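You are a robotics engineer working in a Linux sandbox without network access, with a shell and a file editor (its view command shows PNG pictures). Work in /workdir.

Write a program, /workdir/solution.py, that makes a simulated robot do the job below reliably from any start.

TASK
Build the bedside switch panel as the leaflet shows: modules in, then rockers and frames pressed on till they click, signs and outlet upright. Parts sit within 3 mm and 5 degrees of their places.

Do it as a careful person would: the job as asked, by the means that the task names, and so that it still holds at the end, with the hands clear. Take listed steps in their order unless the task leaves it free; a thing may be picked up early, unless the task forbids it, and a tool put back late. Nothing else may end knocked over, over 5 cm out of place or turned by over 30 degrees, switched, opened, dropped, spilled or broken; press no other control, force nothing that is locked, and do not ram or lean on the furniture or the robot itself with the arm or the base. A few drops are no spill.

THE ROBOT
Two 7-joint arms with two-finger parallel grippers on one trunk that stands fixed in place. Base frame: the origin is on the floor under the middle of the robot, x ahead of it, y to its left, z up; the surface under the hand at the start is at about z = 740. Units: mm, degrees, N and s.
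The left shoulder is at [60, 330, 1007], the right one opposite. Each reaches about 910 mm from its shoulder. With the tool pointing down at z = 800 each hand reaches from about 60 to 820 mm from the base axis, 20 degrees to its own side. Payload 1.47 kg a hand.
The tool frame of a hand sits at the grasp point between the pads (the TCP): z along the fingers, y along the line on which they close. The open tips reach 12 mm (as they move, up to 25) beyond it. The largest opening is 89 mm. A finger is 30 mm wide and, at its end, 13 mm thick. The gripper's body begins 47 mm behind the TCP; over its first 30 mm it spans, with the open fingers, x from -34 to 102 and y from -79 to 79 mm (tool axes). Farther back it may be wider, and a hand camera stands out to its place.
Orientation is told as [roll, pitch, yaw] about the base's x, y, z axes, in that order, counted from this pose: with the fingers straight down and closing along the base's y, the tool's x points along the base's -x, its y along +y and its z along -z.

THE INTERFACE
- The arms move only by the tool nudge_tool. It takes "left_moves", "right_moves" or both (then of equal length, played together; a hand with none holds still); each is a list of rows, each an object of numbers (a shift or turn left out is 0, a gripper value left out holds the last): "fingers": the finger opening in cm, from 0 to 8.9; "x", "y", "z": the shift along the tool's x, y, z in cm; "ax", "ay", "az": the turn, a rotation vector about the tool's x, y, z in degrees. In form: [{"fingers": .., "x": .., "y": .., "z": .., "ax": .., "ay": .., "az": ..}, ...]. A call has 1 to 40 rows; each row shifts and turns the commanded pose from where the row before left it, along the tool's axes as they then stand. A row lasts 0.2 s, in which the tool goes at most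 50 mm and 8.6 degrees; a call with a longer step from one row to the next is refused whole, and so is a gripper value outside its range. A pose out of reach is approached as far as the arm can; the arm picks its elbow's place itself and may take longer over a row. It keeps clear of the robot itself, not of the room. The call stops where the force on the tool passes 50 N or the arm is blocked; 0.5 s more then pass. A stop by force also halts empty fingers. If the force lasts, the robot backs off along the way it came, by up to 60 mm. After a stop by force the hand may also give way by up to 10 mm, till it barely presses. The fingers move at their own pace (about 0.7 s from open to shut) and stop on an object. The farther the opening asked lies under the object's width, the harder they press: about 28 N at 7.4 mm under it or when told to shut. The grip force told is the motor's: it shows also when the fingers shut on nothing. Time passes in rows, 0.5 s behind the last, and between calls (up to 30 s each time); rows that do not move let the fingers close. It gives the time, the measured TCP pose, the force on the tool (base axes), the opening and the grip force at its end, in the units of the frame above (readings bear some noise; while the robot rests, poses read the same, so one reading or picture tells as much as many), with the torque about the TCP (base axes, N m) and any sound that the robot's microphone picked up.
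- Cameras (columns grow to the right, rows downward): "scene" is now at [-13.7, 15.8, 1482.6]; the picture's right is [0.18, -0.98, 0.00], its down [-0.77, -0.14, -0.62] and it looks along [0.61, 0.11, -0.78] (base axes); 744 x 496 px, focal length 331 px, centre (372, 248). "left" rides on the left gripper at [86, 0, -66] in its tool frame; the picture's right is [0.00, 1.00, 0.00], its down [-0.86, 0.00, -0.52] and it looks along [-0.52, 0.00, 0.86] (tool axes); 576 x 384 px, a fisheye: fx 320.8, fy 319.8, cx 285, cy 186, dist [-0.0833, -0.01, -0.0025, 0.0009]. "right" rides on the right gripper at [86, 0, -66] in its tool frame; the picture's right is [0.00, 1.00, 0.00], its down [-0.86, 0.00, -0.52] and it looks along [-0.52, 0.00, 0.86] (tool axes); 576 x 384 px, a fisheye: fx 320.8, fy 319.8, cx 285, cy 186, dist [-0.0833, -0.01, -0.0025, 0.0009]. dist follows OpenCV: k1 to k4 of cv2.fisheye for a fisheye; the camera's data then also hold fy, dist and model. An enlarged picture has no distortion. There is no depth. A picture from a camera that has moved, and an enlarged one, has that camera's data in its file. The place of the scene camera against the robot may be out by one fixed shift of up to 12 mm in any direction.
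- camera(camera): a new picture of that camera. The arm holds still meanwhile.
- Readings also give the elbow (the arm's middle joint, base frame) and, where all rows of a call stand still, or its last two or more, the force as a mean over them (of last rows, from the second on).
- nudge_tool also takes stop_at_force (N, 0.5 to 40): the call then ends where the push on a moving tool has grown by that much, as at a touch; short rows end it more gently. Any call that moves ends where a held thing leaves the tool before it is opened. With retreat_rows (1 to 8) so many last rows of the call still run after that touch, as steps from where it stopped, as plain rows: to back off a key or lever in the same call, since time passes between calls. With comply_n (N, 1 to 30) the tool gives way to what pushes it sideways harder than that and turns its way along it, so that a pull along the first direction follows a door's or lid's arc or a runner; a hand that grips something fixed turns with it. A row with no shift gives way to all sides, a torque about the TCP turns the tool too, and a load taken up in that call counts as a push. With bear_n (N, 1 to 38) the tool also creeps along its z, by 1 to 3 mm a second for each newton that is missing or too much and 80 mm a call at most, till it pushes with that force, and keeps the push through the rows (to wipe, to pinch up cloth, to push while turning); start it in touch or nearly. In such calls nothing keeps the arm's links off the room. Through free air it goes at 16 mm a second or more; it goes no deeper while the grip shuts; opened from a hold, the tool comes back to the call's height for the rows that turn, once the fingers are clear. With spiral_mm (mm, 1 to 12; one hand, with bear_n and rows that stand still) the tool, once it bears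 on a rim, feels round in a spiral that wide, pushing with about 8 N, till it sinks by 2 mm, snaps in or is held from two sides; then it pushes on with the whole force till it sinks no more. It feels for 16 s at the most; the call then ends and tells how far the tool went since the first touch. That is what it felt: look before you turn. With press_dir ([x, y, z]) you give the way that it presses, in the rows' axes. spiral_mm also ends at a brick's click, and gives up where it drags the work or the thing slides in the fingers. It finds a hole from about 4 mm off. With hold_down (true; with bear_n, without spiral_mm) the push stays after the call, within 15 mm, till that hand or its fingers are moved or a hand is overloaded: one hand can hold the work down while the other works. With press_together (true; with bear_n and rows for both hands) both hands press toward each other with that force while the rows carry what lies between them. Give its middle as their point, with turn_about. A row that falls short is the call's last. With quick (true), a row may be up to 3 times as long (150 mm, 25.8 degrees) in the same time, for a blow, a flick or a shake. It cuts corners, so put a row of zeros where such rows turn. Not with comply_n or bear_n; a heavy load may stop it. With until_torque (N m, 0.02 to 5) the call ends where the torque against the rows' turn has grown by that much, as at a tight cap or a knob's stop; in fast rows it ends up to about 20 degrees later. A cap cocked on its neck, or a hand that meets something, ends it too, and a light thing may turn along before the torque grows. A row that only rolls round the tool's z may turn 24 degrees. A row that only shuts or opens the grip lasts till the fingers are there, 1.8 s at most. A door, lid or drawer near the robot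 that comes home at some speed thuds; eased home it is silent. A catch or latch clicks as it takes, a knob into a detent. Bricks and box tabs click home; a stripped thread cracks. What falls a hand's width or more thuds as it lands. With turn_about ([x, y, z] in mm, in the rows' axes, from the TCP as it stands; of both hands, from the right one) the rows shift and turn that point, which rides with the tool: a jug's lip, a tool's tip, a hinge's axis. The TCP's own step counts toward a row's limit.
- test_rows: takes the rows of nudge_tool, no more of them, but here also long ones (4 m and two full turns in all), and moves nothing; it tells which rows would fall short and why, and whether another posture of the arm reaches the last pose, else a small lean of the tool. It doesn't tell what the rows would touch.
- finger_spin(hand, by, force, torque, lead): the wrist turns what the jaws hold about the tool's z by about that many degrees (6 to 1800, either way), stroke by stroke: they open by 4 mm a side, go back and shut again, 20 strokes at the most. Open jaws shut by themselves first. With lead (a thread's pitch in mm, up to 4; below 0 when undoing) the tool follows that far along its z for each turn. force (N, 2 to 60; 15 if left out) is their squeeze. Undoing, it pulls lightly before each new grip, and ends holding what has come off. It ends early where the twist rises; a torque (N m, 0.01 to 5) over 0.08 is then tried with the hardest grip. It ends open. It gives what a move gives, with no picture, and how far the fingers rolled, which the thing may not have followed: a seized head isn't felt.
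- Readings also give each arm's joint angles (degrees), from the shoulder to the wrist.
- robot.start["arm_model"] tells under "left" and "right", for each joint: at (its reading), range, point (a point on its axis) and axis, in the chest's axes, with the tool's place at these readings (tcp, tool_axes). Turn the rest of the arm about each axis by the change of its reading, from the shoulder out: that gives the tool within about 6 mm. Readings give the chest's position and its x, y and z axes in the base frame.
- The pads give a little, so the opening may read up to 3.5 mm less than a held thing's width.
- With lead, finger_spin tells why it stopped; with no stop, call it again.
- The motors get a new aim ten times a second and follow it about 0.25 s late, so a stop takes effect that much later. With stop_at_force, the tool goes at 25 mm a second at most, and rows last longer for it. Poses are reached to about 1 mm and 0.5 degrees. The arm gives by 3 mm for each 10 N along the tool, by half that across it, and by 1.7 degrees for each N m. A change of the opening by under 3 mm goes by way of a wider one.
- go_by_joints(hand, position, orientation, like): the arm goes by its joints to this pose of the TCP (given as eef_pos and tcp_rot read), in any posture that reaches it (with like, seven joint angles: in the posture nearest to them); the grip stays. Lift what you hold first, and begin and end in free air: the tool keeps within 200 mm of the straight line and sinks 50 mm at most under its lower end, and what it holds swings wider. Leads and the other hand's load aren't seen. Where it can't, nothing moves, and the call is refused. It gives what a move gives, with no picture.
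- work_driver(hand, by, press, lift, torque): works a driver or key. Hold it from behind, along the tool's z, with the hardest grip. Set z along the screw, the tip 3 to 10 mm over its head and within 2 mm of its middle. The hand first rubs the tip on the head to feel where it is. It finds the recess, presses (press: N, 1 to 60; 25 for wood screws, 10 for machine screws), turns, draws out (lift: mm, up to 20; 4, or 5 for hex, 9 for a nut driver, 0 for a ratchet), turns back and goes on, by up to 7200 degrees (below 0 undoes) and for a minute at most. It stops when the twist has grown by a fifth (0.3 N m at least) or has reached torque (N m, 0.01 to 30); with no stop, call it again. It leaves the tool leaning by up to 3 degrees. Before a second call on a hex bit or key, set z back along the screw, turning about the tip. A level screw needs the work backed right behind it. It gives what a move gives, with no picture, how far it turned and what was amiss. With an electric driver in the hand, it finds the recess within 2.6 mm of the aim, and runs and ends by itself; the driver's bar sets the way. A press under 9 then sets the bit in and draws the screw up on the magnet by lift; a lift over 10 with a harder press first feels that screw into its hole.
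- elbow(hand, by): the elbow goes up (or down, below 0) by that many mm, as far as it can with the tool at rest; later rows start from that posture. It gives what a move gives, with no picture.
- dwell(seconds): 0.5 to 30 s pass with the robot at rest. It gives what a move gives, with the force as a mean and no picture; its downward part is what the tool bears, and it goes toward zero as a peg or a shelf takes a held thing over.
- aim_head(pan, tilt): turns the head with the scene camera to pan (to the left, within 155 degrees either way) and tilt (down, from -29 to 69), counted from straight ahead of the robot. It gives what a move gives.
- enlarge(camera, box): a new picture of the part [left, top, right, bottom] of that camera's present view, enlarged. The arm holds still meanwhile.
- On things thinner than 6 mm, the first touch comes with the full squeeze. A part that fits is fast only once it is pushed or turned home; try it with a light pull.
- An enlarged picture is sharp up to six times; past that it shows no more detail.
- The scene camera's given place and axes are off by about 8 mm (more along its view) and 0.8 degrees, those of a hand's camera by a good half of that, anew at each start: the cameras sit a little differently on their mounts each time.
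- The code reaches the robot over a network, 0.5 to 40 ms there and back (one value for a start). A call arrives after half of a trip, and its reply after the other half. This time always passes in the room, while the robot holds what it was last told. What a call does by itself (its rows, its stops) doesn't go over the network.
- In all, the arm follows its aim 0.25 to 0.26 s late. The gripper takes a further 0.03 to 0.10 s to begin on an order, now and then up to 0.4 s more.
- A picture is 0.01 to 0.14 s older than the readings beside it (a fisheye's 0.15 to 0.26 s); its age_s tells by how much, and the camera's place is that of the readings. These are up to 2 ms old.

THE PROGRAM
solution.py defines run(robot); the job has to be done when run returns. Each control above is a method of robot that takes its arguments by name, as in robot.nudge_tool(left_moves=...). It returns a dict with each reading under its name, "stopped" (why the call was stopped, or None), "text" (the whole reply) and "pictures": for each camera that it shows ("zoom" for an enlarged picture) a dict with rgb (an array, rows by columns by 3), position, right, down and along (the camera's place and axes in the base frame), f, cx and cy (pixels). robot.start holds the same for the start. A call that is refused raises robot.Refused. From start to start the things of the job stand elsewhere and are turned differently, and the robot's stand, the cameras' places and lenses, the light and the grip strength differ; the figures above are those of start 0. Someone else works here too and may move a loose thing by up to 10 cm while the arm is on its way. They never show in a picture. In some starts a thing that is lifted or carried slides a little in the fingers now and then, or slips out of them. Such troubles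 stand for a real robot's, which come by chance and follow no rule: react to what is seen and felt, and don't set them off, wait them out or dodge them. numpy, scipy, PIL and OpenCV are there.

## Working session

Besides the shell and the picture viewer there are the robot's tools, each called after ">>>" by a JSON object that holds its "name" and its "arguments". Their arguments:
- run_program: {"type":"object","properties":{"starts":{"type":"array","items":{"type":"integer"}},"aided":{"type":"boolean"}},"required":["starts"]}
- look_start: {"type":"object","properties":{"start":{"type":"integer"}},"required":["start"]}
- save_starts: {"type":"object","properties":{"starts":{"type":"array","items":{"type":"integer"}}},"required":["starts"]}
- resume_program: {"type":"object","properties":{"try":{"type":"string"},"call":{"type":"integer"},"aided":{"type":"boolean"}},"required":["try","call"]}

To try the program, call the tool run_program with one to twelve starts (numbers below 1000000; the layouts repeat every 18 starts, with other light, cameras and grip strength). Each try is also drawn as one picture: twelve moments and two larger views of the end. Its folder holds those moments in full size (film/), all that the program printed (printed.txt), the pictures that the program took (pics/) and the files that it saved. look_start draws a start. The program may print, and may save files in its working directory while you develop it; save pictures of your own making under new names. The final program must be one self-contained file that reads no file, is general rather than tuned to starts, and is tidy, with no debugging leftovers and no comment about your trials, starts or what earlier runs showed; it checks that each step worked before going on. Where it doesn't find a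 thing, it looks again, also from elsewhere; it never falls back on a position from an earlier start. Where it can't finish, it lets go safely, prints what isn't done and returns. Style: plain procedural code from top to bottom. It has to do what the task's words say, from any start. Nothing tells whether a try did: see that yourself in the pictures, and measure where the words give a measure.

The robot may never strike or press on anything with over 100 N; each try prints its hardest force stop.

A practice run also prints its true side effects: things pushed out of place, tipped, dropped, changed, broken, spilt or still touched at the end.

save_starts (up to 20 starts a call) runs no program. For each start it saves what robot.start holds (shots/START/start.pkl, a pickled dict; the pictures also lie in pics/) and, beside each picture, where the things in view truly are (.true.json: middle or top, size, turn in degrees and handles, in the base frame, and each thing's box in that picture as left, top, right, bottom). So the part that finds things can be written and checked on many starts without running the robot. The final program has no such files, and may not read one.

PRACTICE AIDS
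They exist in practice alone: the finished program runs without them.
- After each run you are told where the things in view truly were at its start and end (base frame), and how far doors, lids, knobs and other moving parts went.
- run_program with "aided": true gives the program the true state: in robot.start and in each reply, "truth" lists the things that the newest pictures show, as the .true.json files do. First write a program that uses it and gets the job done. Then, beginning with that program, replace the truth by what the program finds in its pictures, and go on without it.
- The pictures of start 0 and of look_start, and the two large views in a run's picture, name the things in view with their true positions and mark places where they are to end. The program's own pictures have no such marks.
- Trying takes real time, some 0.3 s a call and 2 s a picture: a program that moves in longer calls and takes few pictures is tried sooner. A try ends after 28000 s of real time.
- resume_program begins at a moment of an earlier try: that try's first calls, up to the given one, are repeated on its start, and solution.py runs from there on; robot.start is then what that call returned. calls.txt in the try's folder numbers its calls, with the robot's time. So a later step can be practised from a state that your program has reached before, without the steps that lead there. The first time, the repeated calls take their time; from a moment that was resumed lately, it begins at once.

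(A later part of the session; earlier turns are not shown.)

```bash
cd /workdir; cat src/01*.py src/02*.py src/03*.py
```

```text
"""Builds the bedside switch panel: modules in, then rockers, then frames pressed on.

The head camera finds the panel and the parts. The hand cameras, calibrated on the panel, measure
each part before it is gripped, in the fingers over its place, and again once it is in. A part
that leans, lies, is hemmed in or is out of one hand's reach is first put down on a free spot.

Units are mm, degrees, N and s; a pose is a 4 x 4 matrix. The axes of the panel and of each part
are: x to the right, y toward the upper edge, z out of the face.
"""
import itertools
import math
from types import SimpleNamespace as Record

import cv2
import numpy as np
from numpy.lib.stride_tricks import sliding_window_view
from scipy.optimize import least_squares
from scipy.spatial.transform import Rotation


# ---------------------------------------------------------------- geometry

X, Y, Z = np.eye(3)
CORNERS = np.array(list(itertools.product((0, 1), repeat=3)))


def turn(vector):
    return cv2.Rodrigues(np.radians(np.asarray(vector, float)))[0]


def turn_vector(axes):
    return Rotation.from_matrix(axes[:3, :3]).as_rotvec(degrees=True)


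def pose(place=(0, 0, 0), axes=np.eye(3)):
    result = np.eye(4)
    result[:3, :3], result[:3, 3] = axes[:3, :3], place
    return result


def inverse(at):
    return pose(-at[:3, :3].T @ at[:3, 3], at[:3, :3].T)


def moved(at, points):
    return points @ at[:3, :3].T + at[:3, 3]


def shifted(at, by):
    return pose(at[:3, 3] + by, at)


def length(vectors):
    return np.linalg.norm(vectors, axis=-1)


def wrapped(angle):
    return (angle + 180) % 360 - 180


def bearing(vector):
    return math.degrees(math.atan2(vector[1], vector[0]))


def angle_between(first, second):
    return math.degrees(math.atan2(length(np.cross(first, second)), np.dot(first, second)))


def alike(first, second, distance, angle):
    return length((first - second)[:3, 3]) < distance and length(turn_vector(inverse(first) @ second)) < angle


def block(width, depth, low, high, x=0.0, y=0.0):
    """A box along the axes, as its lowest and highest corner."""
    return np.array([[x - width / 2, y - depth / 2, low], [x + width / 2, y + depth / 2, high]])


def corners(blocks):
    return np.reshape(blocks, (-1, 2, 3))[:, CORNERS, [0, 1, 2]].reshape(-1, 3)


def edges(*blocks):
    """The edges of boxes or flat rectangles, each as its two ends."""
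    pairs = [(a, b) for a in range(8) for b in range(a) if a ^ b in (1, 2, 4)]
    found = np.unique(np.concatenate([corners(one)[pairs] for one in blocks]), axis=0)
    return found[length(found[:, 0] - found[:, 1]) > 0]


def hidden(points, eyes, blocks):
    """For each eye, which of the points lie behind one of the blocks."""
    rays = (np.asarray(eyes)[..., None, :] - points + 1e-6).astype(np.float32)
    result = np.zeros(rays.shape[:-1], bool)
    for low, high in blocks:
        first = (low + 0.02 - points).astype(np.float32) / rays
        second = (high - 0.02 - points).astype(np.float32) / rays
        enter, leave = np.minimum(first, second).max(-1), np.maximum(first, second).min(-1)
        result |= (enter < leave) & (leave > 0) & (enter < 1)
    return result


# ---------------------------------------------------------------- the things and the leaflet's plan

TABLE_TOP, MAT_TOP, PANEL_TOP = 740.0, 750.0, 778.0
BAYS = (-133.5, -44.5, 44.5, 133.5)


def shape(painted, lines, spacing=4.0):
    """A thing to look for: sample points along its lines and on the faces of its painted blocks."""
    points, ways, shares = [], [], []
    for start, end in lines:
        size = length(end - start)
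        count = max(1, round(size / spacing))
        points += [start + (end - start) * (k + 0.5) / count for k in range(count)]
        ways += [(end - start) / size] * count
        shares += [size / count] * count
    spots, facings, paints = [], [], []
    for paint, (low, high) in painted:
        for axis, side in itertools.product(range(3), (0, 1)) if paint else ():
            size = np.where(np.arange(3) == axis, 1, high - low)
            counts = np.ceil(size / (1.6 * spacing)).astype(int)
            if size.min() >= 1:
                grid = low + (np.indices(counts).reshape(3, -1).T + 0.5) / counts * size
                grid[:, axis] = (low, high)[side][axis]
                spots += list(grid)
                facings += [np.eye(3)[axis] * size.prod() / len(grid)] * len(grid)
                paints += [PAINTS.index(paint)] * len(grid)
    blocks = np.array([one for _, one in painted]).reshape(-1, 2, 3)
    return Record(blocks=blocks, corners=corners(blocks), points=np.array(points), ways=np.array(ways),
                  shares=np.array(shares), spots=np.reshape(spots, (-1, 3)),
                  facings=np.reshape(facings, (-1, 3)), paints=np.array(paints, int))


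def part_shape(family, painted, lines, hull, grip, bars=()):
    """A part also has a hull, and handles: blocks of it, each with an axis along which fingers can close on it."""
    result = shape(painted, lines)
    result.family, result.hull, result.handles = family, np.array(hull), [(grip, 1), (grip, 0), *bars]
    result.middle = np.array([0, 0, result.hull[:, 1, 2].max() / 2])
    return result


def switch_module(width):
    body, flange, toggle = block(width - 2.6, 41.4, 0, 22.1), block(width, 48.5, 22.1, 29.7), block(8, 13.6, 29.7, 34)
    return part_shape("module", [("grey", body), ("grey", flange), ("cream", toggle)],
                      edges(body, flange, toggle), [body, flange, toggle], flange)


def outlet_module():
    body, face = block(56.7, 41.4, 0, 22.3), block(59.9, 50, 22.3, 36)
    slots = [block(2.5, 8.5, 36, 36, 0, -2)] + [block(4.5, 7, 36, 36, x, 13) for x in (-7.5, 7.5)]
    slants = [[[side * 6 + gap, -10, 36], [side * 10 + gap, -17.5, 36]] for side in (-1, 1) for gap in (-1.3, 1.3)]
    holes = [("dark", one + [[0, 0, 0], [0, 0, 0.1]]) for one in slots]
    return part_shape("outlet", [("grey", body), ("white", face)] + holes,
                      np.concatenate([edges(body, face, *slots), slants]), [body, face], face)


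def rocker(width, colour):
    plate, sign, dash = block(width, 50, 0, 8), block(width, 38, 7.8, 8, 0, 6), block(width / 2, 3, 7.8, 8, 0, -19.1)
    border = [[[-width / 2, -13, 8], [width / 2, -13, 8]]]
    prints = edges(block(width / 2, 3, 8, 8, 0, -19.1), block(9, 15, 0, 0))
    return part_shape("rocker", [("white", block(width, 50, 0, 7.9)), (colour, sign), ("dark", dash)],
                      np.concatenate([edges(plate), border, prints]), [plate], plate)


def cover_frame():
    bars = [block(85.8, 17.15, 0, 12, 0, y) for y in (-34.325, 34.325)]
    bars += [block(12.2, 51.5, 0, 12, x) for x in (-36.8, 36.8)]
    outside = block(85.8, 85.8, 0, 12)
    return part_shape("frame", [("white", bar) for bar in bars], edges(outside, block(61.4, 51.5, 0, 12)), bars, outside,
                      zip(bars, (1, 1, 0, 0)))


PAINTS = ("grey", "cream", "white", "dark", "red", "green", "blue", "orange", "yellow", "purple")
SHAPES = {
    "wide module": switch_module(29.05), "narrow module": switch_module(19.05), "outlet": outlet_module(),
    "red rocker": rocker(29.5, "red"), "green rocker": rocker(29.5, "green"), "blue rocker": rocker(29.5, "blue"),
    "orange rocker": rocker(29.5, "orange"), "yellow rocker": rocker(19.5, "yellow"),
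    "purple rocker": rocker(19.5, "purple"), "frame": cover_frame()}

PANEL_BODY = block(398.7, 119.2, -28, 0)
PANEL_WALLS = np.array([block(398.7, 119.2, -28, -22)] + [block(398.7, 37, -28, 0, 0, y) for y in (-41.1, 41.1)]
                       + [block(29, 119.2, -28, 0, x) for x in (-184, -89, 0, 89, 184)])
RAILS = [block(72, 15.3, 0, 0, x, y) for x in BAYS for y in (-30.25, 30.25)]
LABEL = block(90, 11, 0, 0, 0, -51.8)
PANEL = shape([(None, PANEL_BODY)], edges(*RAILS, LABEL, block(398.7, 119.2, 0, 0)))
MAT_BODY = block(778, 315.6, -10, 0)
TABLE_AREA = block(1000, 540, -10, -10, -60, 68)
MAT = shape([], edges(block(778, 315.6, 0, 0), block(768, 305.6, 0, 0)), 10)
LEAFLET_BODY, LEAFLET_LEAN = block(423, 302, -6, 0, 0, 151), 60
LEAFLET = shape([], edges(block(423, 302, 0, 0, 0, 151)), 8)
LEAFLET_FOOT = shape([], np.array([[[-211.5, 0, 0], [211.5, 0, 0]]] + [[[x, 0, 0], [x, 120, 0]] for x in (-211.5, 211.5)]))


def seat_for(kind, x, offset=0.0):
    """A part's place in the panel, the height from which it is guided, and how far off its middle it is
    gripped, so that the fingers pass the neighbour that is already in."""
    depth, rim = {"module": (-22, 0), "outlet": (-22, 0), "rocker": (8, 12), "frame": (0, 16)}[SHAPES[kind].family]
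    return Record(kind=kind, at=pose((x, 0, depth)), guided=rim - depth, offset=offset)


WIDE_PLACES = [(bay + x, offset) for bay in BAYS[:2] for x, offset in ((-15.2, 0), (15.2, 4.5))]
NARROW_PLACES = [(BAYS[2], 0), (BAYS[2] - 20.3, -9), (BAYS[2] + 20.3, 9)]
LEAFLET_STEPS = [
    [seat_for("wide module", *place) for place in WIDE_PLACES],
    [seat_for("outlet", BAYS[3])] + [seat_for("narrow module", *place) for place in NARROW_PLACES],
    [seat_for(colour + " rocker", *place) for colour, place in zip(("red", "green", "blue", "orange"), WIDE_PLACES)],
    [seat_for(colour + " rocker", *place) for colour, place in zip(("yellow", "yellow", "purple"), NARROW_PLACES)],
    [seat_for("frame", bay) for bay in BAYS]]


# ---------------------------------------------------------------- pictures

DOWNWARD = np.diag([1.0, -1.0, -1.0])
MAP_SCALE = 1.5


def logarithm(rgb):
    return np.log(rgb.astype(np.float32) + 20)


def view_of(picture):
    """A picture with its pinhole camera. It is kept as logarithms, so that shade only adds a constant.

    Screens are blocks that hide part of it; backdrops are known things on which something may lie."""
    u, _, v = np.linalg.svd(np.array([picture["right"], picture["down"], picture["along"]]).T)
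    return Record(image=logarithm(picture["rgb"]), eye=pose(picture["position"], u @ v), f=picture["f"],
                  centre=np.array([picture["cx"], picture["cy"]]) - 0.5, screens=[], backdrops=[], white=np.zeros(3))


def project(view, points):
    local = (points - view.eye[:3, 3]) @ view.eye[:3, :3]
    return local[..., :2] / np.maximum(local[..., 2:], 1e-3) * view.f + view.centre


def rays(view, pixels):
    local = np.concatenate([(pixels - view.centre) / view.f, np.ones_like(pixels[..., :1])], -1)
    return local @ view.eye[:3, :3].T


def on_level(view, pixels, level):
    ways = rays(view, np.asarray(pixels, float))
    return view.eye[:3, 3] + ways * (level - view.eye[2, 3]) / ways[..., 2:]


def lens(view):
    return np.array([[view.f, 0, view.centre[0]], [0, view.f, view.centre[1]], [0, 0, 1]])


def redrawn(view, axes, f, centre, size):
    """The view as another camera at the same place would see it; not a number where it shows nothing."""
    result = Record(**{**vars(view), "eye": pose(view.eye[:3, 3], axes), "f": f, "centre": np.asarray(centre, float)})
    warp = lens(result) @ axes.T @ view.eye[:3, :3] @ np.linalg.inv(lens(view))
    result.image = cv2.warpPerspective(view.image, warp, tuple(int(n) for n in size), borderValue=(np.nan,) * 3)
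    return result


def from_above(view, middle, reach, scale=MAP_SCALE):
    """The view redrawn so that the level plane through the middle shows true to scale."""
    offset = (middle - view.eye[:3, 3]) @ DOWNWARD
    half = np.ceil(np.broadcast_to(reach, 2) * scale)
    fineness = view.f / length(offset) / scale
    if fineness > 1.5:
        view = Record(**{**vars(view), "image": cv2.GaussianBlur(view.image, (0, 0), 0.35 * fineness)})
    return redrawn(view, DOWNWARD, scale * offset[2], half - scale * offset[:2], 2 * half + 1)


def stitched(whole, tiles):
    """One sharp view from enlarged tiles, each brought to the exposure of the whole picture."""
    f = tiles[0].f
    centres = np.array([tile.centre * f / tile.f for tile in tiles])
    centre = centres.max(0)
    size = centre - centres.min(0) + tiles[0].image.shape[1::-1]
    result = redrawn(whole, whole.eye[:3, :3], f, centre, size)
    for tile in tiles:
        image = redrawn(tile, whole.eye[:3, :3], f, centre, size).image
        own, wanted = (np.exp(one[::4, ::4, 1]) - 20 for one in (image, result.image))
        lit = (own > 40) & (own < 245) & (wanted > 0)
        gain = float(np.median(wanted[lit] / own[lit])) if lit.any() else 1.0
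        np.copyto(result.image, logarithm((np.exp(image) - 20) * gain), where=np.isfinite(image))
    return result


def sample(image, pixels):
    pixels = pixels.astype(np.float32)
    return cv2.remap(image, pixels[..., 0], pixels[..., 1], cv2.INTER_LINEAR, borderValue=(np.nan,) * 3)


def in_sight(view, thing, at, points):
    """Which of a thing's points neither the thing itself nor a screen or a backdrop hides."""
    eye = view.eye[:3, 3]
    clear = ~hidden(points, moved(inverse(at), eye), thing.blocks)
    for place, blocks in view.screens + [(place, one.blocks) for place, one in view.backdrops]:
        clear &= ~hidden(moved(inverse(place) @ at, points), moved(inverse(place), eye), blocks)
    return clear


def match_edges(view, thing, at, radius):
    """Pairs a thing's edge points with the picture's nearest edges, at most a radius (mm) away.

    Gives the points, the normals of the planes through the camera and those edges, and weights."""
    clear = in_sight(view, thing, at, thing.points)
    points, ways, shares = thing.points[clear], thing.ways[clear], thing.shares[clear]
    if len(points) == 0:
        return points, points, shares
    pixels = project(view, moved(at, points))
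    along = project(view, moved(at, points + ways)) - pixels
    scales = view.f / length(moved(at, points) - view.eye[:3, 3])
    along /= length(along)[:, None] + 1e-9
    across = along[:, ::-1] * [1, -1]
    spans = np.maximum(radius * scales, 2.0)
    steps = np.arange(-math.ceil(min(spans.max(), 40)) - 3, math.ceil(min(spans.max(), 40)) + 3.1, 0.5)
    lines = pixels[:, None] + steps[:, None] * across[:, None]
    strides = (along * np.maximum(0.4 * scales, 0.8)[:, None])[:, None]
    profiles = np.mean([sample(view.image, lines + k * strides) for k in (-2, -1, 0, 1, 2)], axis=0)
    slope = np.gradient(np.exp(-0.5 * (np.arange(-5, 6) / 1.6) ** 2) / 4)[None]
    strengths = np.nan_to_num(length(cv2.filter2D(profiles, -1, slope))) * 2
    peaks = (strengths > np.roll(strengths, 1, 1)) & (strengths >= np.roll(strengths, -1, 1))
    peaks &= (np.abs(steps) <= spans[:, None]) & (strengths > 0.012)
    merits = peaks * np.sqrt(np.minimum(strengths, 0.25)) * np.exp(-(steps / spans[:, None]) ** 2)
    best, rows = merits.argmax(1), np.arange(len(points))
    before, peak, after = (strengths[rows, best + k] for k in (-1, 0, 1))
    offsets = steps[best] + 0.25 * (before - after) / np.minimum(before - 2 * peak + after, -1e-9)
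    found = merits[rows, best] > 0
    spots = (pixels + offsets[:, None] * across)[found]
    normals = np.cross(rays(view, spots), rays(view, spots + along[found]))
    return points[found], normals / length(normals)[:, None], (shares * np.minimum(peak / 0.06, 1))[found]


def fit(thing, guess, views, radii, spread, anchor=np.eye(4), level=None):
    """Moves a thing from a guessed pose till its edges lie on those of the views.

    The spread tells how far it may shift and turn along the axes of the anchor, a pose in the thing's
    frame. A level (height, spread) tells where its lowest corner rests."""
    base, state = guess @ anchor, np.zeros(6)
    spread = np.asarray(spread, float)
    at = guess
    for radius in radii:
        matches = [(view.eye[:3, 3], view.f, *match_edges(view, thing, at, radius)) for view in views]
        for _ in range(3):
            pivot = moved(at, anchor[:3, 3])
            rows, misses = [np.diag(1 / spread)], [state / spread]
            for eye, f, points, normals, weights in matches:
                places = moved(at, points)
                miss = ((places - eye) * normals).sum(1)
                noise = np.maximum(radius / 3, 0.6 * length(places - eye) / f)
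                weights = np.sqrt(weights / 8 / (1 + (miss / noise) ** 2) ** 2) / noise
                rows.append(levers(base, places - pivot, normals) * weights[:, None])
                misses.append(miss * weights)
            if level:
                places = moved(at, thing.corners)
                lowest = places[places[:, 2] < places[:, 2].min() + 1.5].mean(0)
                rows.append(levers(base, (lowest - pivot)[None], Z[None]) / level[1])
                misses.append([(places[:, 2].min() - level[0]) / level[1]])
            state -= np.linalg.lstsq(np.concatenate(rows), np.concatenate(misses), rcond=None)[0]
            at = base @ pose(state[:3], turn(state[3:])) @ inverse(anchor)
    return at


def levers(axes, arms, normals):
    """How fast points leave their planes as a thing shifts along the axes and turns about them."""
    return np.hstack([normals @ axes[:3, :3], np.radians(np.cross(arms, normals) @ axes[:3, :3])])


def agreement(view, thing, at, within):
    """The share of a thing's edges in sight that the picture shows at their place."""
    points, normals, weights = match_edges(view, thing, at, 1.5 * within)
    close = np.abs(((moved(at, points) - view.eye[:3, 3]) * normals).sum(1)) < within
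    shown = np.isfinite(sample(view.image, project(view, moved(at, thing.points))[None])[0, :, 0])
    return weights[close].sum() / max(thing.shares[shown & in_sight(view, thing, at, thing.points)].sum(), 40)
```

```bash
cd /workdir; cat src/04*.py src/05*.py
```

```text
# ---------------------------------------------------------------- finding things in pictures

EDGE_WAYS = 8
COLOURS = {"red": (5, 1.0), "orange": (36, 1.2), "yellow": (54, 1.4), "green": (132, 0.68), "blue": (208, 0.95),
           "purple": (276, 0.6)}


def ramp(values, zero, one):
    return np.clip((values - zero) / (one - zero), 0, 1)


def paint_maps(view, close=False):
    """For each paint, how much each pixel looks like it, from 0 to 1.

    From close by the edges tell enough, and the paints are judged mildly, for the hand's shade and for glare."""
    image = np.nan_to_num(view.image - view.white.astype(np.float32))
    red, green, blue = np.moveaxis(cv2.GaussianBlur(image, (0, 0), 0.8), 2, 0)
    warmth, tint = red - blue, green - (red + blue) / 2
    hue, depth = np.degrees(np.arctan2(1.732 * (green - blue), 2 * red - green - blue)), np.hypot(0.866 * warmth, tint)
    above_ground = green - cv2.blur(green, (31, 31))
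    plain = ramp(np.abs(tint), 0.11, 0.05)
    maps = {"grey": plain * ramp(warmth, -0.14, -0.07) * ramp(warmth, 0.12, 0.05),
            "white": plain * ramp(np.abs(warmth), 0.17, 0.08) * ramp(above_ground, -0.5, 0),
            "cream": ramp(above_ground, 0.05, 0.2) * ramp(depth, 0.35, 0.2), "dark": ramp(above_ground, -0.1, -0.4)}
    if close:
        maps["grey"] = maps["white"] = ramp(np.abs(tint), 0.16, 0.08) * ramp(warmth, -0.35, -0.2) * ramp(warmth, 0.5, 0.3)
    glare = 0.8 * ramp(np.nan_to_num(view.image).min(2), 5.35, 5.5)
    for paint, (own_hue, own_depth) in COLOURS.items():
        tolerance = ((24, 9) if close else (14, 7)) if own_hue < 60 else (35, 20)
        enough = ramp(depth, 0.08, 0.25) if close else ramp(depth / own_depth, 0.35, 0.6)
        maps[paint] = np.maximum(enough * ramp(np.abs(wrapped(hue - own_hue)), *tolerance), glare * close)
    return maps


def evidence(view, close=False):
    """Layers that tell for each pixel how much it speaks for an edge of each way, and for each paint."""
    image = cv2.GaussianBlur(view.image, (0, 0), 0.6)
    known = cv2.erode(np.isfinite(image[..., 0]).astype(np.uint8), np.ones((3, 3)))
    for place, blocks in view.screens:
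        known[silhouette(view, place, blocks)] = 0
    dx, dy = (np.nan_to_num(cv2.Sobel(image, -1, k, 1 - k)) / 8 for k in (1, 0))
    crests = cv2.Canny(*(np.int16(d * 4000) for d in (dx, dy)), 20, 40, L2gradient=True) > 0
    xx, yy, xy = (dx * dx).sum(2), (dy * dy).sum(2), (dx * dy).sum(2)
    way = np.arctan2(2 * xy, xx - yy) / (2 * np.pi) * EDGE_WAYS + EDGE_WAYS / 2
    strength = crests * ramp(np.sqrt(xx + yy), 0.008, 0.05)
    for place, thing in view.backdrops:
        shown = in_sight(view, thing, place, thing.points)
        ends = project(view, moved(place, thing.points[shown, None] + thing.ways[shown, None] * [[-2], [2]]))
        explained = cv2.polylines(np.zeros_like(known), np.round(ends.clip(-1e4, 1e4)).astype(np.int32), False, 1, 3)
        strength = np.where(explained, np.minimum(strength, 0.35), strength)
    lines = [strength * ramp(np.abs((way - k + EDGE_WAYS / 2) % EDGE_WAYS - EDGE_WAYS / 2), 1.4, 0.7)
             for k in range(EDGE_WAYS)]
    clutter = np.minimum(cv2.GaussianBlur(strength, (0, 0), 1.0) * 2.5, 1)
    maps = paint_maps(view, close)
    paints = [2 * maps[paint] - 1 - clutter * (paint in ("grey", "white")) for paint in PAINTS]
    sharp, soft = ([np.minimum(cv2.GaussianBlur(line, (0, 0), blur) * 2.6 * blur, 1) - 0.4 for line in lines]
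                   for blur in (1.1, 2.2))
    sharp, soft = (np.array(layers + paints, np.float32) * known for layers in (sharp, soft))
    return Record(view=view, sharp=sharp, soft=np.ascontiguousarray(soft[:, ::2, ::2]), known=known)


def silhouette(view, at, blocks):
    mask = np.zeros(view.image.shape[:2], np.uint8)
    for one in blocks:
        outline = np.clip(project(view, moved(at, corners(one))), -1e4, 1e4)
        cv2.fillConvexPoly(mask, cv2.convexHull(np.round(outline * 8).astype(np.int32)), 1, shift=3)
    return mask > 0


def probes(view, thing, poses):
    """For each pose: the pixel, the evidence layer and the weight of each of a thing's sample points."""
    axes, places = poses[:, :3, :3], poses[:, None, :3, 3]
    eyes = (view.eye[:3, 3] - places) @ axes
    points = np.concatenate([thing.points, thing.spots])
    pixels = project(view, points @ axes.transpose(0, 2, 1) + places)
    along = project(view, (thing.points + thing.ways) @ axes.transpose(0, 2, 1) + places) - pixels[:, :len(thing.points)]
    ways = np.round(np.arctan2(along[..., 1], along[..., 0]) / np.pi * EDGE_WAYS).astype(int) % EDGE_WAYS
    layers = np.hstack([ways, np.tile(thing.paints + EDGE_WAYS, (len(poses), 1))])
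    sights = eyes / length(eyes)[..., None]
    weights = np.hstack([thing.shares * np.sqrt(1 - (sights[:, 0] @ thing.ways.T) ** 2),
                         0.06 * np.abs(sights[:, 0] @ thing.facings.T)])
    return pixels, layers, weights * ~hidden(points, eyes[:, 0], thing.blocks)


def worth(maps, thing, at):
    """How much the picture speaks for a thing at a pose, and which share that is of the most it could."""
    (pixels,), (layers,), (weights,) = probes(maps.view, thing, at[None])
    columns, rows = np.clip(np.round(pixels).astype(int), 0, np.array(maps.known.shape[::-1]) - 1).T
    total = weights @ maps.sharp[layers, rows, columns]
    most = weights * np.where(layers < EDGE_WAYS, 0.6, 1)
    return total, total / max(most @ maps.known[rows, columns], 0.4 * most.sum())


def sweep(maps, thing, poses, reach):
    """Slides each pose about within reach and gives them at their best places, the best first."""
    steps = round(reach * MAP_SCALE / 2)
    windows = sliding_window_view(maps.soft, (2 * steps + 1,) * 2, (1, 2))
    results = []
    for at, pixels, layers, weights in zip(poses, *probes(maps.view, thing, np.array(poses))):
        columns, rows = np.round(pixels / 2).astype(int).T - steps
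        use = (weights > 0) & (rows >= 0) & (columns >= 0) & (rows < windows.shape[1]) & (columns < windows.shape[2])
        totals = np.tensordot(weights[use].astype(np.float32), windows[layers[use], rows[use], columns[use]], 1)
        row, column = np.unravel_index(totals.argmax(), totals.shape)
        results.append((totals.max(), shifted(at, np.array([column - steps, steps - row, 0]) * 2 / MAP_SCALE)))
    return sorted(results, key=lambda result: -result[0])


def levelled(at, height):
    return pose((at[0, 3], at[1, 3], height), turn(Z * bearing(at[:3, 0])))


def rough_panel(view):
    """Where the panel is in a view: a red plate but for its bays and its label."""
    scale = 0.25
    above = from_above(view, np.array([520, 60, PANEL_TOP]), (520, 720), 4 * scale)
    redness = ramp(np.nan_to_num(above.image[..., 0] - above.image[..., 1]), 0.25, 0.5)
    redness = cv2.resize(redness, None, fx=0.25, fy=0.25, interpolation=cv2.INTER_AREA)
    layers = [(PANEL_BODY, 1), (LABEL, -3)] + [(block(60, 76, 0, 0, x), -1.2) for x in BAYS]
    best = []
    for yaw in range(0, 360, 4):
        pattern = np.zeros((111, 111), np.float32)
        for one, value in layers:
            outline = (corners(one) @ turn(Z * yaw).T @ DOWNWARD)[:, :2] * scale + 55
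            cv2.fillConvexPoly(pattern, cv2.convexHull(np.round(outline * 8).astype(np.int32)), value, shift=3)
        _, score, _, spot = cv2.minMaxLoc(cv2.matchTemplate(redness, pattern, cv2.TM_CCORR))
        best.append((score, yaw, spot))
    score, yaw, spot = max(best)
    return pose(on_level(above, (np.array(spot) + 55.375) * 4, PANEL_TOP), turn(Z * yaw)), score


def find_leaflet(view, mat):
    """The leaflet leans back behind the mat. Gives its pose and how well its outline agrees."""
    guess = mat @ pose((0, 240, -8))
    maps = evidence(from_above(view, guess[:3, 3], (330, 400)))
    poses = [guess @ pose(axes=turn(Z * yaw) @ turn(X * LEAFLET_LEAN)) for yaw in range(-20, 21)]
    found = []
    for _, at in sweep(maps, LEAFLET_FOOT, poses, 100)[:5]:
        for _ in range(2):
            at = fit(LEAFLET, at, [view], (12, 8, 5, 3, 2), (12, 12, 1, 0.5, 0.2, 2), pose(axes=turn(X * -LEAFLET_LEAN)))
        found.append((agreement(view, LEAFLET, at, 2.5), at))
    return max(found, key=lambda one: one[0])[::-1]


def inside(at, body, points, margin=0.0):
    """Which points lie over a level block that is grown by a margin."""
    local = moved(inverse(at), points)[..., :2]
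    return ((local > body[0, :2] - margin) & (local < body[1, :2] + margin)).all(-1)


def ground(job, points, margin=0.0):
    return np.select([inside(job.panel, PANEL_BODY, points, margin), inside(job.mat, MAT_BODY, points, margin)],
                     [PANEL_TOP, MAT_TOP], TABLE_TOP)


def lowest(thing, at):
    return moved(at, thing.corners)[:, 2].min()


def lean(at):
    """How far a thing is from lying square on one of its sides."""
    return math.degrees(math.acos(min(np.abs(at[2, :3]).max(), 1)))


def attitudes(thing, fallen):
    """The ways in which a part may rest: upright, leaning, on a side and, after a fall, any way up."""
    leans = [Y * angle for angle in (-38, -19, 19, 38)] + [X * angle for angle in (-17, 17)]
    tips = {"module": [Z * 0, Y * 87, Y * 72] + leans[1:3] + leans[4:], "outlet": [Z * 0] + leans[1:3] + leans[4:],
            "rocker": [Z * 0, Y * 180, Y * 90, Y * -90] + leans,
            "frame": [Z * 0, X * 10, X * -10, Y * 10, Y * -10]}[thing.family]
    if fallen and thing.family != "frame":
        tips += [Y * 90, Y * -90, X * 90, X * -90, Y * 165, Y * -165, Y * 50, Y * -50, X * 45, X * -45]
    return [turn(Z * yaw) @ turn(tip) for tip in tips
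            for yaw in range(0, 180 if thing.family == "frame" or thing.family == "module" and length(tip) < 20 else 360,
                             6 if thing.family == "frame" else 10)]


def lowered(view, thing, at, level):
    """A pose slid along the line of sight till the thing's lowest corner is at a level."""
    sight = moved(at, thing.middle) - view.eye[:3, 3]
    return shifted(at, sight * (level - lowest(thing, at)) / sight[2])


def built(job):
    return [(job.panel, PANEL_WALLS)] + seated(job)


def perches(job, view, thing, at):
    """The levels at which a part that is seen in a pose may rest: on the ground about it, or on the backdrop."""
    levels = list(np.unique(ground(job, moved(at, thing.middle) + 35 * (2 * CORNERS - 1))))
    if view.backdrops:
        heights = PANEL_TOP + np.arange(30.5, -22, -2)
        meets = gaps(np.array([lowered(view, thing, at, height) for height in heights]), thing.hull, built(job)) < -2
        levels += [heights[meets.argmax()] + 3] if meets.any() else []
    return levels


def strangeness(job, view, thing, at, level):
    """A toll on poses in which a part would float, lean on nothing or reach into what it rests on."""
    points = moved(at, np.concatenate([thing.points, thing.corners]))
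    middle = moved(at, thing.middle)
    sunk = (np.minimum(ground(job, points, -3), MAT_TOP) - points[:, 2]).max()
    gap = gaps(at[None], thing.hull, built(job))[0]
    floats = ground(job, middle, 4) < level and (gap > 3 or not view.backdrops)
    free = np.ptp(ground(job, points, 6)) == 0 and level == MAT_TOP
    leaning = ramp(lean(at), 4, 8) * (0.25 if free else 0.04)
    return min(0.04 * max(sunk - 2.5, 0) + 0.15 * max(-gap - 3, 0) + 0.3 * floats + leaning, 0.8)


def bedded(view, thing, at, level, flat):
    """A close fit, made good by what is known: the part rests on the ground, perhaps flat."""
    start, tip = (levelled(at, at[2, 3]), 0.1) if flat else (at, 10)
    anchor = pose(thing.middle, start[:3, :3].T)
    return fit(thing, lowered(view, thing, start, level), [view], (3, 2, 1.2, 0.8), (8, 8, 8, tip, tip, 10), anchor, (level, 0.3))


def locate(job, kinds, view, spot, reach, guesses=(), fallen=False):
    """The part of one of these kinds that best explains the view about a spot."""
    def judged(kind, at, level):
        total, quality = worth(maps, SHAPES[kind], at)
        toll = strangeness(job, view, SHAPES[kind], at, level)
        return Record(kind=kind, at=at, level=level, worth=total - abs(total) * toll, quality=quality * min(1.3 - toll, 1),
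                      agreement=agreement(view, SHAPES[kind], at, 0.8))

    close = length(spot - view.eye[:3, 3]) < 270
    maps = evidence(from_above(view, spot, reach + 95), close)
    radii, depth = ((4, 3, 2, 1.2, 0.8), 4.0 if view.backdrops else 2.0) if close else ((3, 2, 1.5), 0.3)
    fits = []
    for kind in kinds:
        thing = SHAPES[kind]
        poses = [pose(spot - axes @ thing.middle, axes) for axes in attitudes(thing, fallen)]
        starts = []
        for _, at in sweep(maps, thing, poses, reach)[:60]:
            if len(starts) < 5 + 2 * close and not any(alike(at, other, 30, 18) for other in starts):
                starts.append(at)
        for start in [*guesses, *starts]:
            for level in perches(job, view, thing, start):
                tip = 10 if close or lean(start) > 5 or level == TABLE_TOP else 2
                at = fit(thing, lowered(view, thing, start, level), [view], radii, (8, 8, 8, tip, tip, 10),
                         pose(thing.middle, start[:3, :3].T), (level, depth))
                fits.append(judged(kind, at, level))
    best = max(fits, key=lambda found: found.worth)
    thing, tilt = SHAPES[best.kind], angle_between(best.at[:3, 2], Z)
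    level = min((TABLE_TOP, MAT_TOP, PANEL_TOP), key=lambda one: abs(one - lowest(thing, best.at)))
    if close and best.agreement > 0.6 and abs(lowest(thing, best.at) - level) < 4:
        for flat in (True, False) if tilt < 16 else (False,):
            other = judged(best.kind, bedded(view, thing, best.at, level, flat), level)
            if other.agreement > best.agreement - 0.08 and (other.worth > 0.93 * best.worth or tilt < 6 or not flat):
                best.at = other.at
                break
    return best


def blobs(mask, core, ring=None):
    """How well a round patch about each pixel is filled, less how well a ring around it is (radii in mm)."""
    distance = np.hypot(*np.mgrid[-60:61:2, -60:61:2])
    kernel = np.zeros_like(distance)
    for radii, sign in ((core, 1), (ring, -1)):
        if radii:
            patch = (distance >= radii[0]) & (distance <= radii[1])
            kernel += sign * patch / patch.sum()
    return cv2.filter2D(mask, -1, kernel)


def strike_off(kinds, kind):
    """Takes a kind off a list, or else another of its family, since the part may have been mistaken."""
    like = [one for one in kinds if SHAPES[one].family == SHAPES[kind].family]
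    if like:
        kinds.remove(kind if kind in like else like[0])


def survey(job, view, missing, fallen=False):
    """Looks for parts of the missing kinds on the table; the view's screens cover all that is known.

    Gives the parts that it found, and those that it is in doubt about."""
    middle = job.mat[:3, 3] + Z * 10
    above = from_above(view, middle, (330, 590))
    maps = paint_maps(above)
    bright = ramp(np.nan_to_num(above.image[..., 1] - view.white[1], nan=-1), 0.06, 0.17)
    maps["white"] *= bright
    maps["grey"] *= (1 - bright) * ramp(np.nan_to_num(above.image[..., 1] - view.white[1], nan=-2), -1, -0.6)
    crests = cv2.Canny(np.uint8(np.nan_to_num(above.image - 3).clip(0, 2.55) * 100), 20, 50)
    busy = ramp(cv2.blur(crests / np.float32(255), (67, 67)) * MAP_SCALE, 0.03, 0.06)
    small = redrawn(above, DOWNWARD, above.f / 3, (above.centre - 1) / 3, np.array(bright.shape[::-1]) // 3)
    maps = {paint: cv2.resize(one * busy, small.image.shape[1::-1], interpolation=cv2.INTER_AREA) for paint, one in maps.items()}
    rounds = [(["frame"], "white", (33, 43), (0, 22)), (["outlet"], "white", (0, 24), (48, 56))]
    rounds += [([paint + " rocker"], paint, (0, 10), (32, 40)) for paint in COLOURS]
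    rounds += [(["wide module", "narrow module"], "grey", (0, 14), (40, 48))]
    rounds += [([paint + " rocker" for paint in COLOURS], "white", (0, 9), (32, 40))]
    missing, found, doubts = list(missing), [], []
    free = silhouette(small, job.mat, [TABLE_AREA + Z * 10]) & ~silhouette(small, job.leaflet, [LEAFLET_BODY])
    for kinds, paint, core, ring in rounds:
        tried = np.zeros(free.shape, np.uint8)
        failures = 0
        while failures < 5 and set(kinds) & set(missing):
            for place, blocks in view.screens:
                free &= ~silhouette(small, place, blocks)
            promise = blobs(maps[paint] * free, core, ring) * free * (tried == 0)
            _, top, _, pixel = cv2.minMaxLoc(promise)
            if top < 0.08:
                break
            spot = on_level(small, pixel, middle[2])
            part = locate(job, [kind for kind in kinds if kind in missing or "module" in kind], view, spot, 20, (), fallen)
            cv2.circle(tried, pixel, 12, 1, -1)
            TRACE.append((kinds, spot, top, part))  # DEBUG
            phantom = any(kind == part.kind and alike(at, part.at, 20, 360) for kind, at in job.phantoms)
            enough = 0.27 if part.agreement > 0.78 else 0.34 if face_up(part) else 0.42
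            if phantom or part.quality < enough:
                doubts += [] if phantom else [part]
                failures += 1
                continue
            strike_off(missing, part.kind)
            found.append(part)
            view.screens.append((part.at, SHAPES[part.kind].hull))
    return found, doubts


TRACE = []  # DEBUG


# ---------------------------------------------------------------- the arms

SHOULDERS = {"left": np.array([60.0, 330, 1007]), "right": np.array([60.0, -330, 1007])}
SIDES = {"left": 1, "right": -1}
TOOL_DOWN = np.diag([-1.0, 1.0, -1.0])
WIDEST = 89.0
SQUEEZE = 7.5


def fingertip(opening):
    """How far the fingers reach beyond the TCP."""
    return float(np.interp(opening, (0, 20, 35, 50, 62, 75, 89), (24.5, 25.5, 24.8, 23, 20.7, 17.3, 12.3)))


def finger_blocks(narrow, wide):
    """The room that the fingers take at all openings between two."""
    end, middle, stroke = fingertip(narrow), (narrow + wide) / 4, (wide - narrow) / 2
    return np.array([one for side in (-1, 1) for one in (
        block(30, 13 + stroke, end - 42, end, 0, side * (middle + 6.5)),
        block(40, 26 + stroke, -60, end - 38, 0, side * (middle + 19)))])


def call(job, control, **arguments):
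    reply = getattr(job.robot, control)(**arguments)
    job.readings.update(reply)
    job.clicks += "snap" in reply["text"] or "click" in reply["text"]
    return reply


def tool(job, hand):
    """The measured pose of a tool, corrected by what is known of that arm's error."""
    axes = Rotation.from_euler("xyz", job.readings[hand + "_tcp_rot"], degrees=True).as_matrix()
    return job.bias[hand] @ pose(job.readings[hand + "_eef_pos"], axes @ TOOL_DOWN)


def opening_of(job, hand):
    return job.readings[hand + "_opening"]


def posture(hand, at):
    """A tool's tip away from straight down, and its roll: at 0 its camera is on the side away from the shoulder."""
    axis = np.cross(-Z, at[:3, 2])
    tip = axis / (length(axis) + 1e-9) * angle_between(-Z, at[:3, 2])
    return tip, wrapped(bearing(turn(-tip) @ at[:3, 0]) - bearing(at[:3, 3] - SHOULDERS[hand]))


def tool_pose(hand, place, roll, tip=(0, 0, 0)):
    return pose(place, turn(tip) @ turn(Z * (roll + bearing(place - SHOULDERS[hand]) + 180)) @ TOOL_DOWN)


def between(hand, start, end, count):
    """Poses at even steps along a straight line; the wrist turns the way that keeps it off its stops."""
    (first_tip, first_roll), (last_tip, last_roll) = posture(hand, start), posture(hand, end)
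    return [tool_pose(hand, start[:3, 3] + share * (end - start)[:3, 3], first_roll + share * (last_roll - first_roll),
                      first_tip + share * (last_tip - first_tip)) for share in np.linspace(0, 1, count + 1)]


def path(hand, start, end, step):
    """The poses after the start along a straight line, at steps short enough for rows."""
    count = max(1, math.ceil(length((end - start)[:3, 3]) / step))
    while True:
        poses = between(hand, start, end, count)
        largest = max(length(turn_vector(inverse(one) @ other)) for one, other in zip(poses, poses[1:]))
        if largest <= 8.4:
            return poses[1:]
        count = math.ceil(count * largest / 8.3)


def rows_along(poses):
    steps = [inverse(one) @ other for one, other in zip(poses, poses[1:])]
    return [dict(zip(("x", "y", "z", "ax", "ay", "az"), np.r_[step[:3, 3] / 10, turn_vector(step)].tolist()))
            for step in steps]


def glide(job, hand, *targets, step=45.0, opening=None, **options):
    """Takes a tool along straight lines through the targets. Gives the reply of the last call."""
    poses = [job.aim[hand]]
    for target in targets:
        poses += path(hand, poses[-1], target, step)
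    rows = rows_along(poses)
    if opening is not None:
        rows[0]["fingers"] = min(opening, WIDEST) / 10
    for first in range(0, len(rows), 40):
        reply = call(job, "nudge_tool", **{hand + "_moves": rows[first:first + 40]}, **options)
        if reply["stopped"] or "out of reach" in reply["text"]:
            job.aim[hand] = tool(job, hand)
            return reply
    job.aim[hand] = targets[-1]
    return reply


def go_by_joints(job, hand, target, like=None):
    """Goes to a pose in the posture nearest to a given one, else with the elbow up. Gives the reply, or None."""
    own, side = inverse(job.bias[hand]) @ target, SIDES[hand]
    angles = Rotation.from_matrix(own[:3, :3] @ TOOL_DOWN).as_euler("xyz", degrees=True)
    elbow_up = [-side * bearing(target[:3, 3] - SHOULDERS[hand]), 0, 0, 130, 0, 30, side * posture(hand, target)[1]]
    try:
        reply = call(job, "go_by_joints", hand=hand, position=own[:3, 3].tolist(), orientation=angles.tolist(),
                     like=like or elbow_up)
    except job.robot.Refused:
        return None
    job.aim[hand] = tool(job, hand) if reply["stopped"] else target
    return reply


def swing(job, hand, target):
    """Crosses free air by the joints, in stages short enough to keep near the straight line."""
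    start = job.aim[hand]
    count = math.ceil(max(length((target - start)[:3, 3]) / 230, angle_between(start[:3, 2], target[:3, 2]) / 25, 1))
    for stop in between(hand, start, target, count)[1:]:
        if (go_by_joints(job, hand, stop) or glide(job, hand, stop))["stopped"]:
            return


def settle(job, hand, target, within):
    """The last few millimetres to a pose in free air; by its joints the arm gets there more exactly."""
    aim = target
    for _ in range(4):
        if not go_by_joints(job, hand, aim, job.readings[hand + "_joint angles"]):
            glide(job, hand, aim, step=5)
        miss = (tool(job, hand) - target)[:3, 3] * (X + Y)
        if length(miss) < within:
            return
        aim = shifted(aim, -0.8 * np.clip(miss, -1.5, 1.5))


def set_fingers(job, hand, opening):
    call(job, "nudge_tool", **{hand + "_moves": [{"fingers": min(opening, WIDEST) / 10}]})


def bear(job, hand, force, rows=3, **options):
    """Pushes along the fingers with a force."""
    reply = call(job, "nudge_tool", **{hand + "_moves": [{}] * rows}, bear_n=force, **options)
    job.aim[hand] = tool(job, hand)
    return reply


def rest_pose(hand):
    return pose((200, 620 * SIDES[hand], 1060), turn(Z * -110 * SIDES[hand]) @ TOOL_DOWN)
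```

```bash
cd /workdir; cat src/06*.py
```

```text
# ---------------------------------------------------------------- looking

HAND_CAMERA = pose((86, 0, -66), np.array([[0, -0.856, -0.517], [1, 0, 0], [0, -0.517, 0.856]]))
MAT_SHADE = 0.45


def hand_view(job, hand, spot, span=280):
    """An enlarged view from a hand, so many of its camera's pixels wide, as near about a spot as can be."""
    call(job, "dwell", seconds=0.5)
    camera = job.robot.start["pictures"][hand]
    ray = moved(inverse(tool(job, hand) @ HAND_CAMERA), spot)
    angle = math.radians(angle_between(ray, Z))
    radius = camera["f"] * angle * (1 + camera["dist"][0] * angle ** 2)
    middle = ray[:2] / (length(ray[:2]) + 1e-9) * radius + [camera["cx"], camera["cy"]]
    corner = np.clip(middle - span / 2, 0, np.array(camera["rgb"].shape[1::-1]) - span).astype(int)
    view = view_of(call(job, "enlarge", camera=hand, box=np.r_[corner, corner + span].tolist())["pictures"]["zoom"])
    view.eye, view.white = job.bias[hand] @ view.eye @ job.mount[hand], job.white[hand]
    opening = opening_of(job, hand) + 3
    view.screens = [(tool(job, hand), finger_blocks(opening, opening))]
    return view


def head_view(job):
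    """A sharp view of the table, put together from enlarged tiles."""
    whole = view_of(call(job, "camera", camera="scene")["pictures"]["scene"])
    size = np.array(whole.image.shape[1::-1])
    scope = project(whole, np.array([[170, -480, 740], [170, 560, 740], [880, -560, 740], [880, 660, 740], [1000, 0, 1030]]))
    low, high, tile = np.maximum(scope.min(0), 0), np.minimum(scope.max(0), size), size * whole.f / 1300
    lefts, tops = (np.linspace(low[k], high[k] - tile[k], math.ceil((high[k] - low[k]) / tile[k])) for k in (0, 1))
    boxes = [[int(left), int(top), int(left + tile[0]), int(top + tile[1])] for top in tops for left in lefts]
    view = stitched(whole, [view_of(call(job, "enlarge", camera="scene", box=box)["pictures"]["zoom"]) for box in boxes])
    view.eye, view.white = view.eye @ job.mount["scene"], job.white["scene"]
    return view


def rail_colour(view, panel):
    """The colour of the panel's rails, which are a neutral grey."""
    points = np.array([(x + step, y, 0) for x in BAYS for step in range(-30, 31, 10) for y in (-32, 32)])
    points = points[in_sight(view, PANEL, panel, points)]
    return np.nanmedian(sample(view.image, project(view, moved(panel, points))[None])[0], 0)


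def sight_panel(view, guess):
    """The panel's pose in a hand's view, from a guess that may be some centimetres off; and how well it agrees."""
    maps = evidence(from_above(view, guess[:3, 3], (170, 280)))
    fits = []
    for rise in (0, 7, -7, 14, -14, 21, -21, 28, -28):
        at = sweep(maps, PANEL, [guess @ pose(Z * rise, turn(Z * yaw)) for yaw in np.arange(-6, 6.1, 1.5)], 42)[0][1]
        for radii in ((6, 4, 3, 2), (1.5, 1, 0.7)):
            at = fit(PANEL, at, [view], radii, (6, 6, 10, 1, 1, 3))
        fits.append((at, agreement(view, PANEL, at, 1.0)))
        if fits[-1][1] > 0.9:
            break
    return max(fits, key=lambda one: one[1])


def calibrate(job, hand):
    """Finds from four views of the panel how a hand's camera sits. Gives the panel's pose as that arm reads it."""
    marks = corners(block(120, 90, 0, 0, -60 * SIDES[hand]))[::2]
    guess, sightings, whites = job.panel, [], []
    for roll, tilt in ((90, 0), (0, 35), (0, -12), (-90, 0)):
        spot = moved(guess, marks.mean(0))
        camera = tool_pose(hand, spot, roll) @ pose(axes=turn(Y * tilt)) @ pose((0, 0, -110))
        swing(job, hand, camera)
        view = hand_view(job, hand, spot, 320)
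        at, share = sight_panel(view, guess)
        if share > 0.7:
            guess = levelled(at, at[2, 3])
            sightings.append((view.eye, moved(inverse(view.eye) @ at, marks)))
            whites.append(rail_colour(view, at))
    if len(sightings) < 3:
        return None

    def misses(values):
        mount, panel = pose(values[:3], turn(values[3:6])), guess @ pose(values[6:9], turn(Z * values[9]))
        apart = [moved(eye @ mount, seen) - moved(panel, marks) for eye, seen in sightings]
        return np.r_[np.ravel(apart) / 1.4, values[:3] / (15, 15, 25), values[3:6] / 0.6]

    values = least_squares(misses, np.zeros(10)).x
    job.mount[hand] = job.mount[hand] @ pose(values[:3], turn(values[3:6]))
    job.white[hand] = np.median(whites, 0)
    return guess @ pose(values[6:9], turn(Z * values[9]))


def panel_from_afar(view):
    """The panel's pose in a view of the head, or None."""
    at, score = rough_panel(view)
    for radii in ((8, 6, 4, 3), (2, 1.5, 1)):
        at = fit(PANEL, at, [view], radii, (10, 10, 12, 1, 1, 4))
    return at if score > 500 else None


def find_mat(view, panel):
    guess = panel @ pose((0, 82, MAT_TOP - PANEL_TOP))
    maps = evidence(from_above(view, guess[:3, 3], (330, 560)))
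    at = sweep(maps, MAT, [guess @ pose(axes=turn(Z * yaw)) for yaw in np.arange(-12, 12.1, 0.5)], 110)[0][1]
    return fit(MAT, at, [view], (3, 2, 1.5), (4, 4, 0.01, 0.01, 0.01, 1))


def assembly(job):
    """The panel with what is in it, as a thing to look for; the parts have some play and count for less."""
    pieces = [(PANEL, np.zeros(3), 1)] + [(SHAPES[seat.kind], seat.at[:3, 3], 0.3) for seat in job.done]
    return Record(points=np.concatenate([one.points + place for one, place, _ in pieces]),
                  ways=np.concatenate([one.ways for one, _, _ in pieces]),
                  shares=np.concatenate([one.shares * weight for one, _, weight in pieces]),
                  blocks=np.concatenate([one.blocks + place for one, place, _ in pieces]))


def sight_seat(job, view, seat):
    """A seat's pose by a hand's view of the panel around it, or None if the panel is not there."""
    thing, anchor = assembly(job), pose(seat.at[:3, 3] * X)
    best, most = None, 0.45
    for shift in ((0, 0), (4, 0), (-4, 0), (0, 4), (0, -4)):
        at = fit(thing, job.panel @ pose((*shift, 0)), [view], (4, 3, 2, 1.2, 0.8, 0.5), (4, 4, 2, 0.3, 0.3, 1), anchor)
        share = agreement(view, thing, at, 0.7)
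        if share > most:
            best, most = at, share
        if most > 0.7:
            break
    job.note = most  # DEBUG
    if best is None:
        return None
    sight = moved(best, anchor[:3, 3]) - view.eye[:3, 3]
    place = shifted(best, sight * np.clip(PANEL_TOP - view.eye[2, 3] - sight[2], -1.5, 1.5) / sight[2]) @ seat.at
    place = levelled(place, place[2, 3])
    job.panel = levelled(place @ inverse(seat.at), PANEL_TOP)
    return place


def sight_held(view, thing, guess):
    """The pose of a part between the fingers, where it may have slid or lie the other way round; or None.

    One view tells depth poorly, so the part is taken to hang as low as guessed unless much speaks against it."""
    middle = pose(thing.middle)
    maps = evidence(from_above(view, moved(guess, thing.middle), 85), True)
    best, most = None, 0.2
    for spin, sunk in itertools.product((0, 180) if thing.family in ("rocker", "outlet") else (0,), (0, 3, 8)):
        level = guess @ middle @ pose(Z * -sunk, turn(Z * spin))
        poses = [level @ pose(axes=turn(Y * tip) @ turn(Z * skew)) @ inverse(middle)
                 for tip in range(-30, 31, 10) for skew in (-5, 0, 5)]
        for start in [level @ inverse(middle)] + [at for _, at in sweep(maps, thing, poses, 14)[:2]]:
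            at = fit(thing, start, [view], (3, 2, 1.2, 0.8, 0.5), (3, 1.5, 2 if sunk else 0.15, 1, 3, 2), middle)
            along, across, _ = np.abs(moved(inverse(guess) @ at, thing.middle))
            toll = angle_between(at[:3, 2], guess[:3, 2]) / 200 + 0.18 * ramp(along, 1, 4) + 0.12 * (sunk > 0)
            quality = worth(maps, thing, at)[1] - toll
            if quality > most + 0.02 and across < 3 and agreement(view, thing, at, 0.7) > 0.6:
                best, most = at, quality
    view.note = most  # DEBUG
    return best


def loose_things(job, but=None):
    return [(part.at, SHAPES[part.kind].hull) for part in job.loose if part is not but]


def known_things(job, but=None):
    return [(job.panel, [PANEL_BODY])] + seated(job) + loose_things(job, but)


def due_kinds(job):
    return [seat.kind for step in LEAFLET_STEPS for seat in step if not is_done(job, seat)]


def missing_kinds(job):
    kinds, surplus = due_kinds(job), []
    for part in job.loose:
        (kinds.remove if part.kind in kinds else surplus.append)(part.kind)
    for kind in surplus:
        strike_off(kinds, kind)
    return kinds


def is_done(job, seat):
    return any(one is seat for one in job.done)


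def look_alikes(job, part):
    """The kinds, of those still to be put in, for which a part may have been taken from afar or from behind."""
    family = SHAPES[part.kind].family
    return [kind for kind in SHAPES if kind in due_kinds(job) and kind != part.kind and SHAPES[kind].family == family]


def face_up(part):
    return part.at[2, 2] > 0.7


def beyond_doubt(found):
    return found.quality > 0.35 and found.agreement > 0.82


def inspect(job, hand, part):
    """Measures a part, and its neighbours, from close by. Gives the best fit for it."""
    spot = moved(part.at, SHAPES[part.kind].middle)
    view = hand_view(job, hand, spot, 340 if part.fallen else 280)
    fingers = view.screens
    for other in job.loose:
        place = moved(other.at, SHAPES[other.kind].middle)
        pixel = project(view, place)
        if other is not part and not other.sure and length(place - spot) < 100 and 50 < pixel.min() and pixel.max() < 500:
            view.screens = fingers + known_things(job, other)
            found = locate(job, [other.kind], view, place, 10, [other.at])
            if beyond_doubt(found):
                other.at, other.sure = found.at, True
    twins = look_alikes(job, part)
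    tries = [] if part.fallen else [([part.kind] + (twins if face_up(part) else []), spot, 14), ([part.kind] + twins, spot, 15)]
    for level in (MAT_TOP, PANEL_TOP) if inside(job.panel, PANEL_BODY, spot, 80) else (MAT_TOP,):
        tries.append(([part.kind], np.r_[spot[:2], level + SHAPES[part.kind].middle[2]], 80))
    fits = []
    for kinds, middle, reach in tries:
        if middle[2] > PANEL_TOP - 10 and inside(job.panel, PANEL_BODY, middle, reach):
            view.screens, view.backdrops = fingers + loose_things(job, part), [(job.panel, assembly(job))]
        else:
            view.screens, view.backdrops = fingers + known_things(job, part), []
        fits.append(locate(job, kinds, view, middle, reach, [part.at], reach > 14))
        if beyond_doubt(fits[-1]) and reach < 80:
            return fits[-1]
    return max(fits, key=lambda found: found.worth)


def loose_part(found):
    return Record(kind=found.kind, at=found.at, sure=False, fallen=False, failures=[])


def take_stock(job, view, fallen):
    """Adds the missing parts that a wide view shows to those that are known. Gives spots worth a closer look."""
    points = moved(job.mat, np.array(list(itertools.product(range(-370, 371, 20), range(-140, 141, 20), [0]))))
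    shade = np.nanmedian(np.r_[sample(view.image, project(view, points)[None])[0, :, 1], view.white[1] - MAT_SHADE])
    view.white = view.white + shade + MAT_SHADE - view.white[1]
    view.screens += known_things(job)
    parts, doubts = survey(job, view, missing_kinds(job), fallen)
    job.loose += [loose_part(found) for found in parts]
    families = {SHAPES[kind].family for kind in missing_kinds(job)}
    return [moved(found.at, SHAPES[found.kind].middle) for found in sorted(doubts, key=lambda found: -found.quality)
            if found.quality > 0.15 and SHAPES[found.kind].family in families]
```

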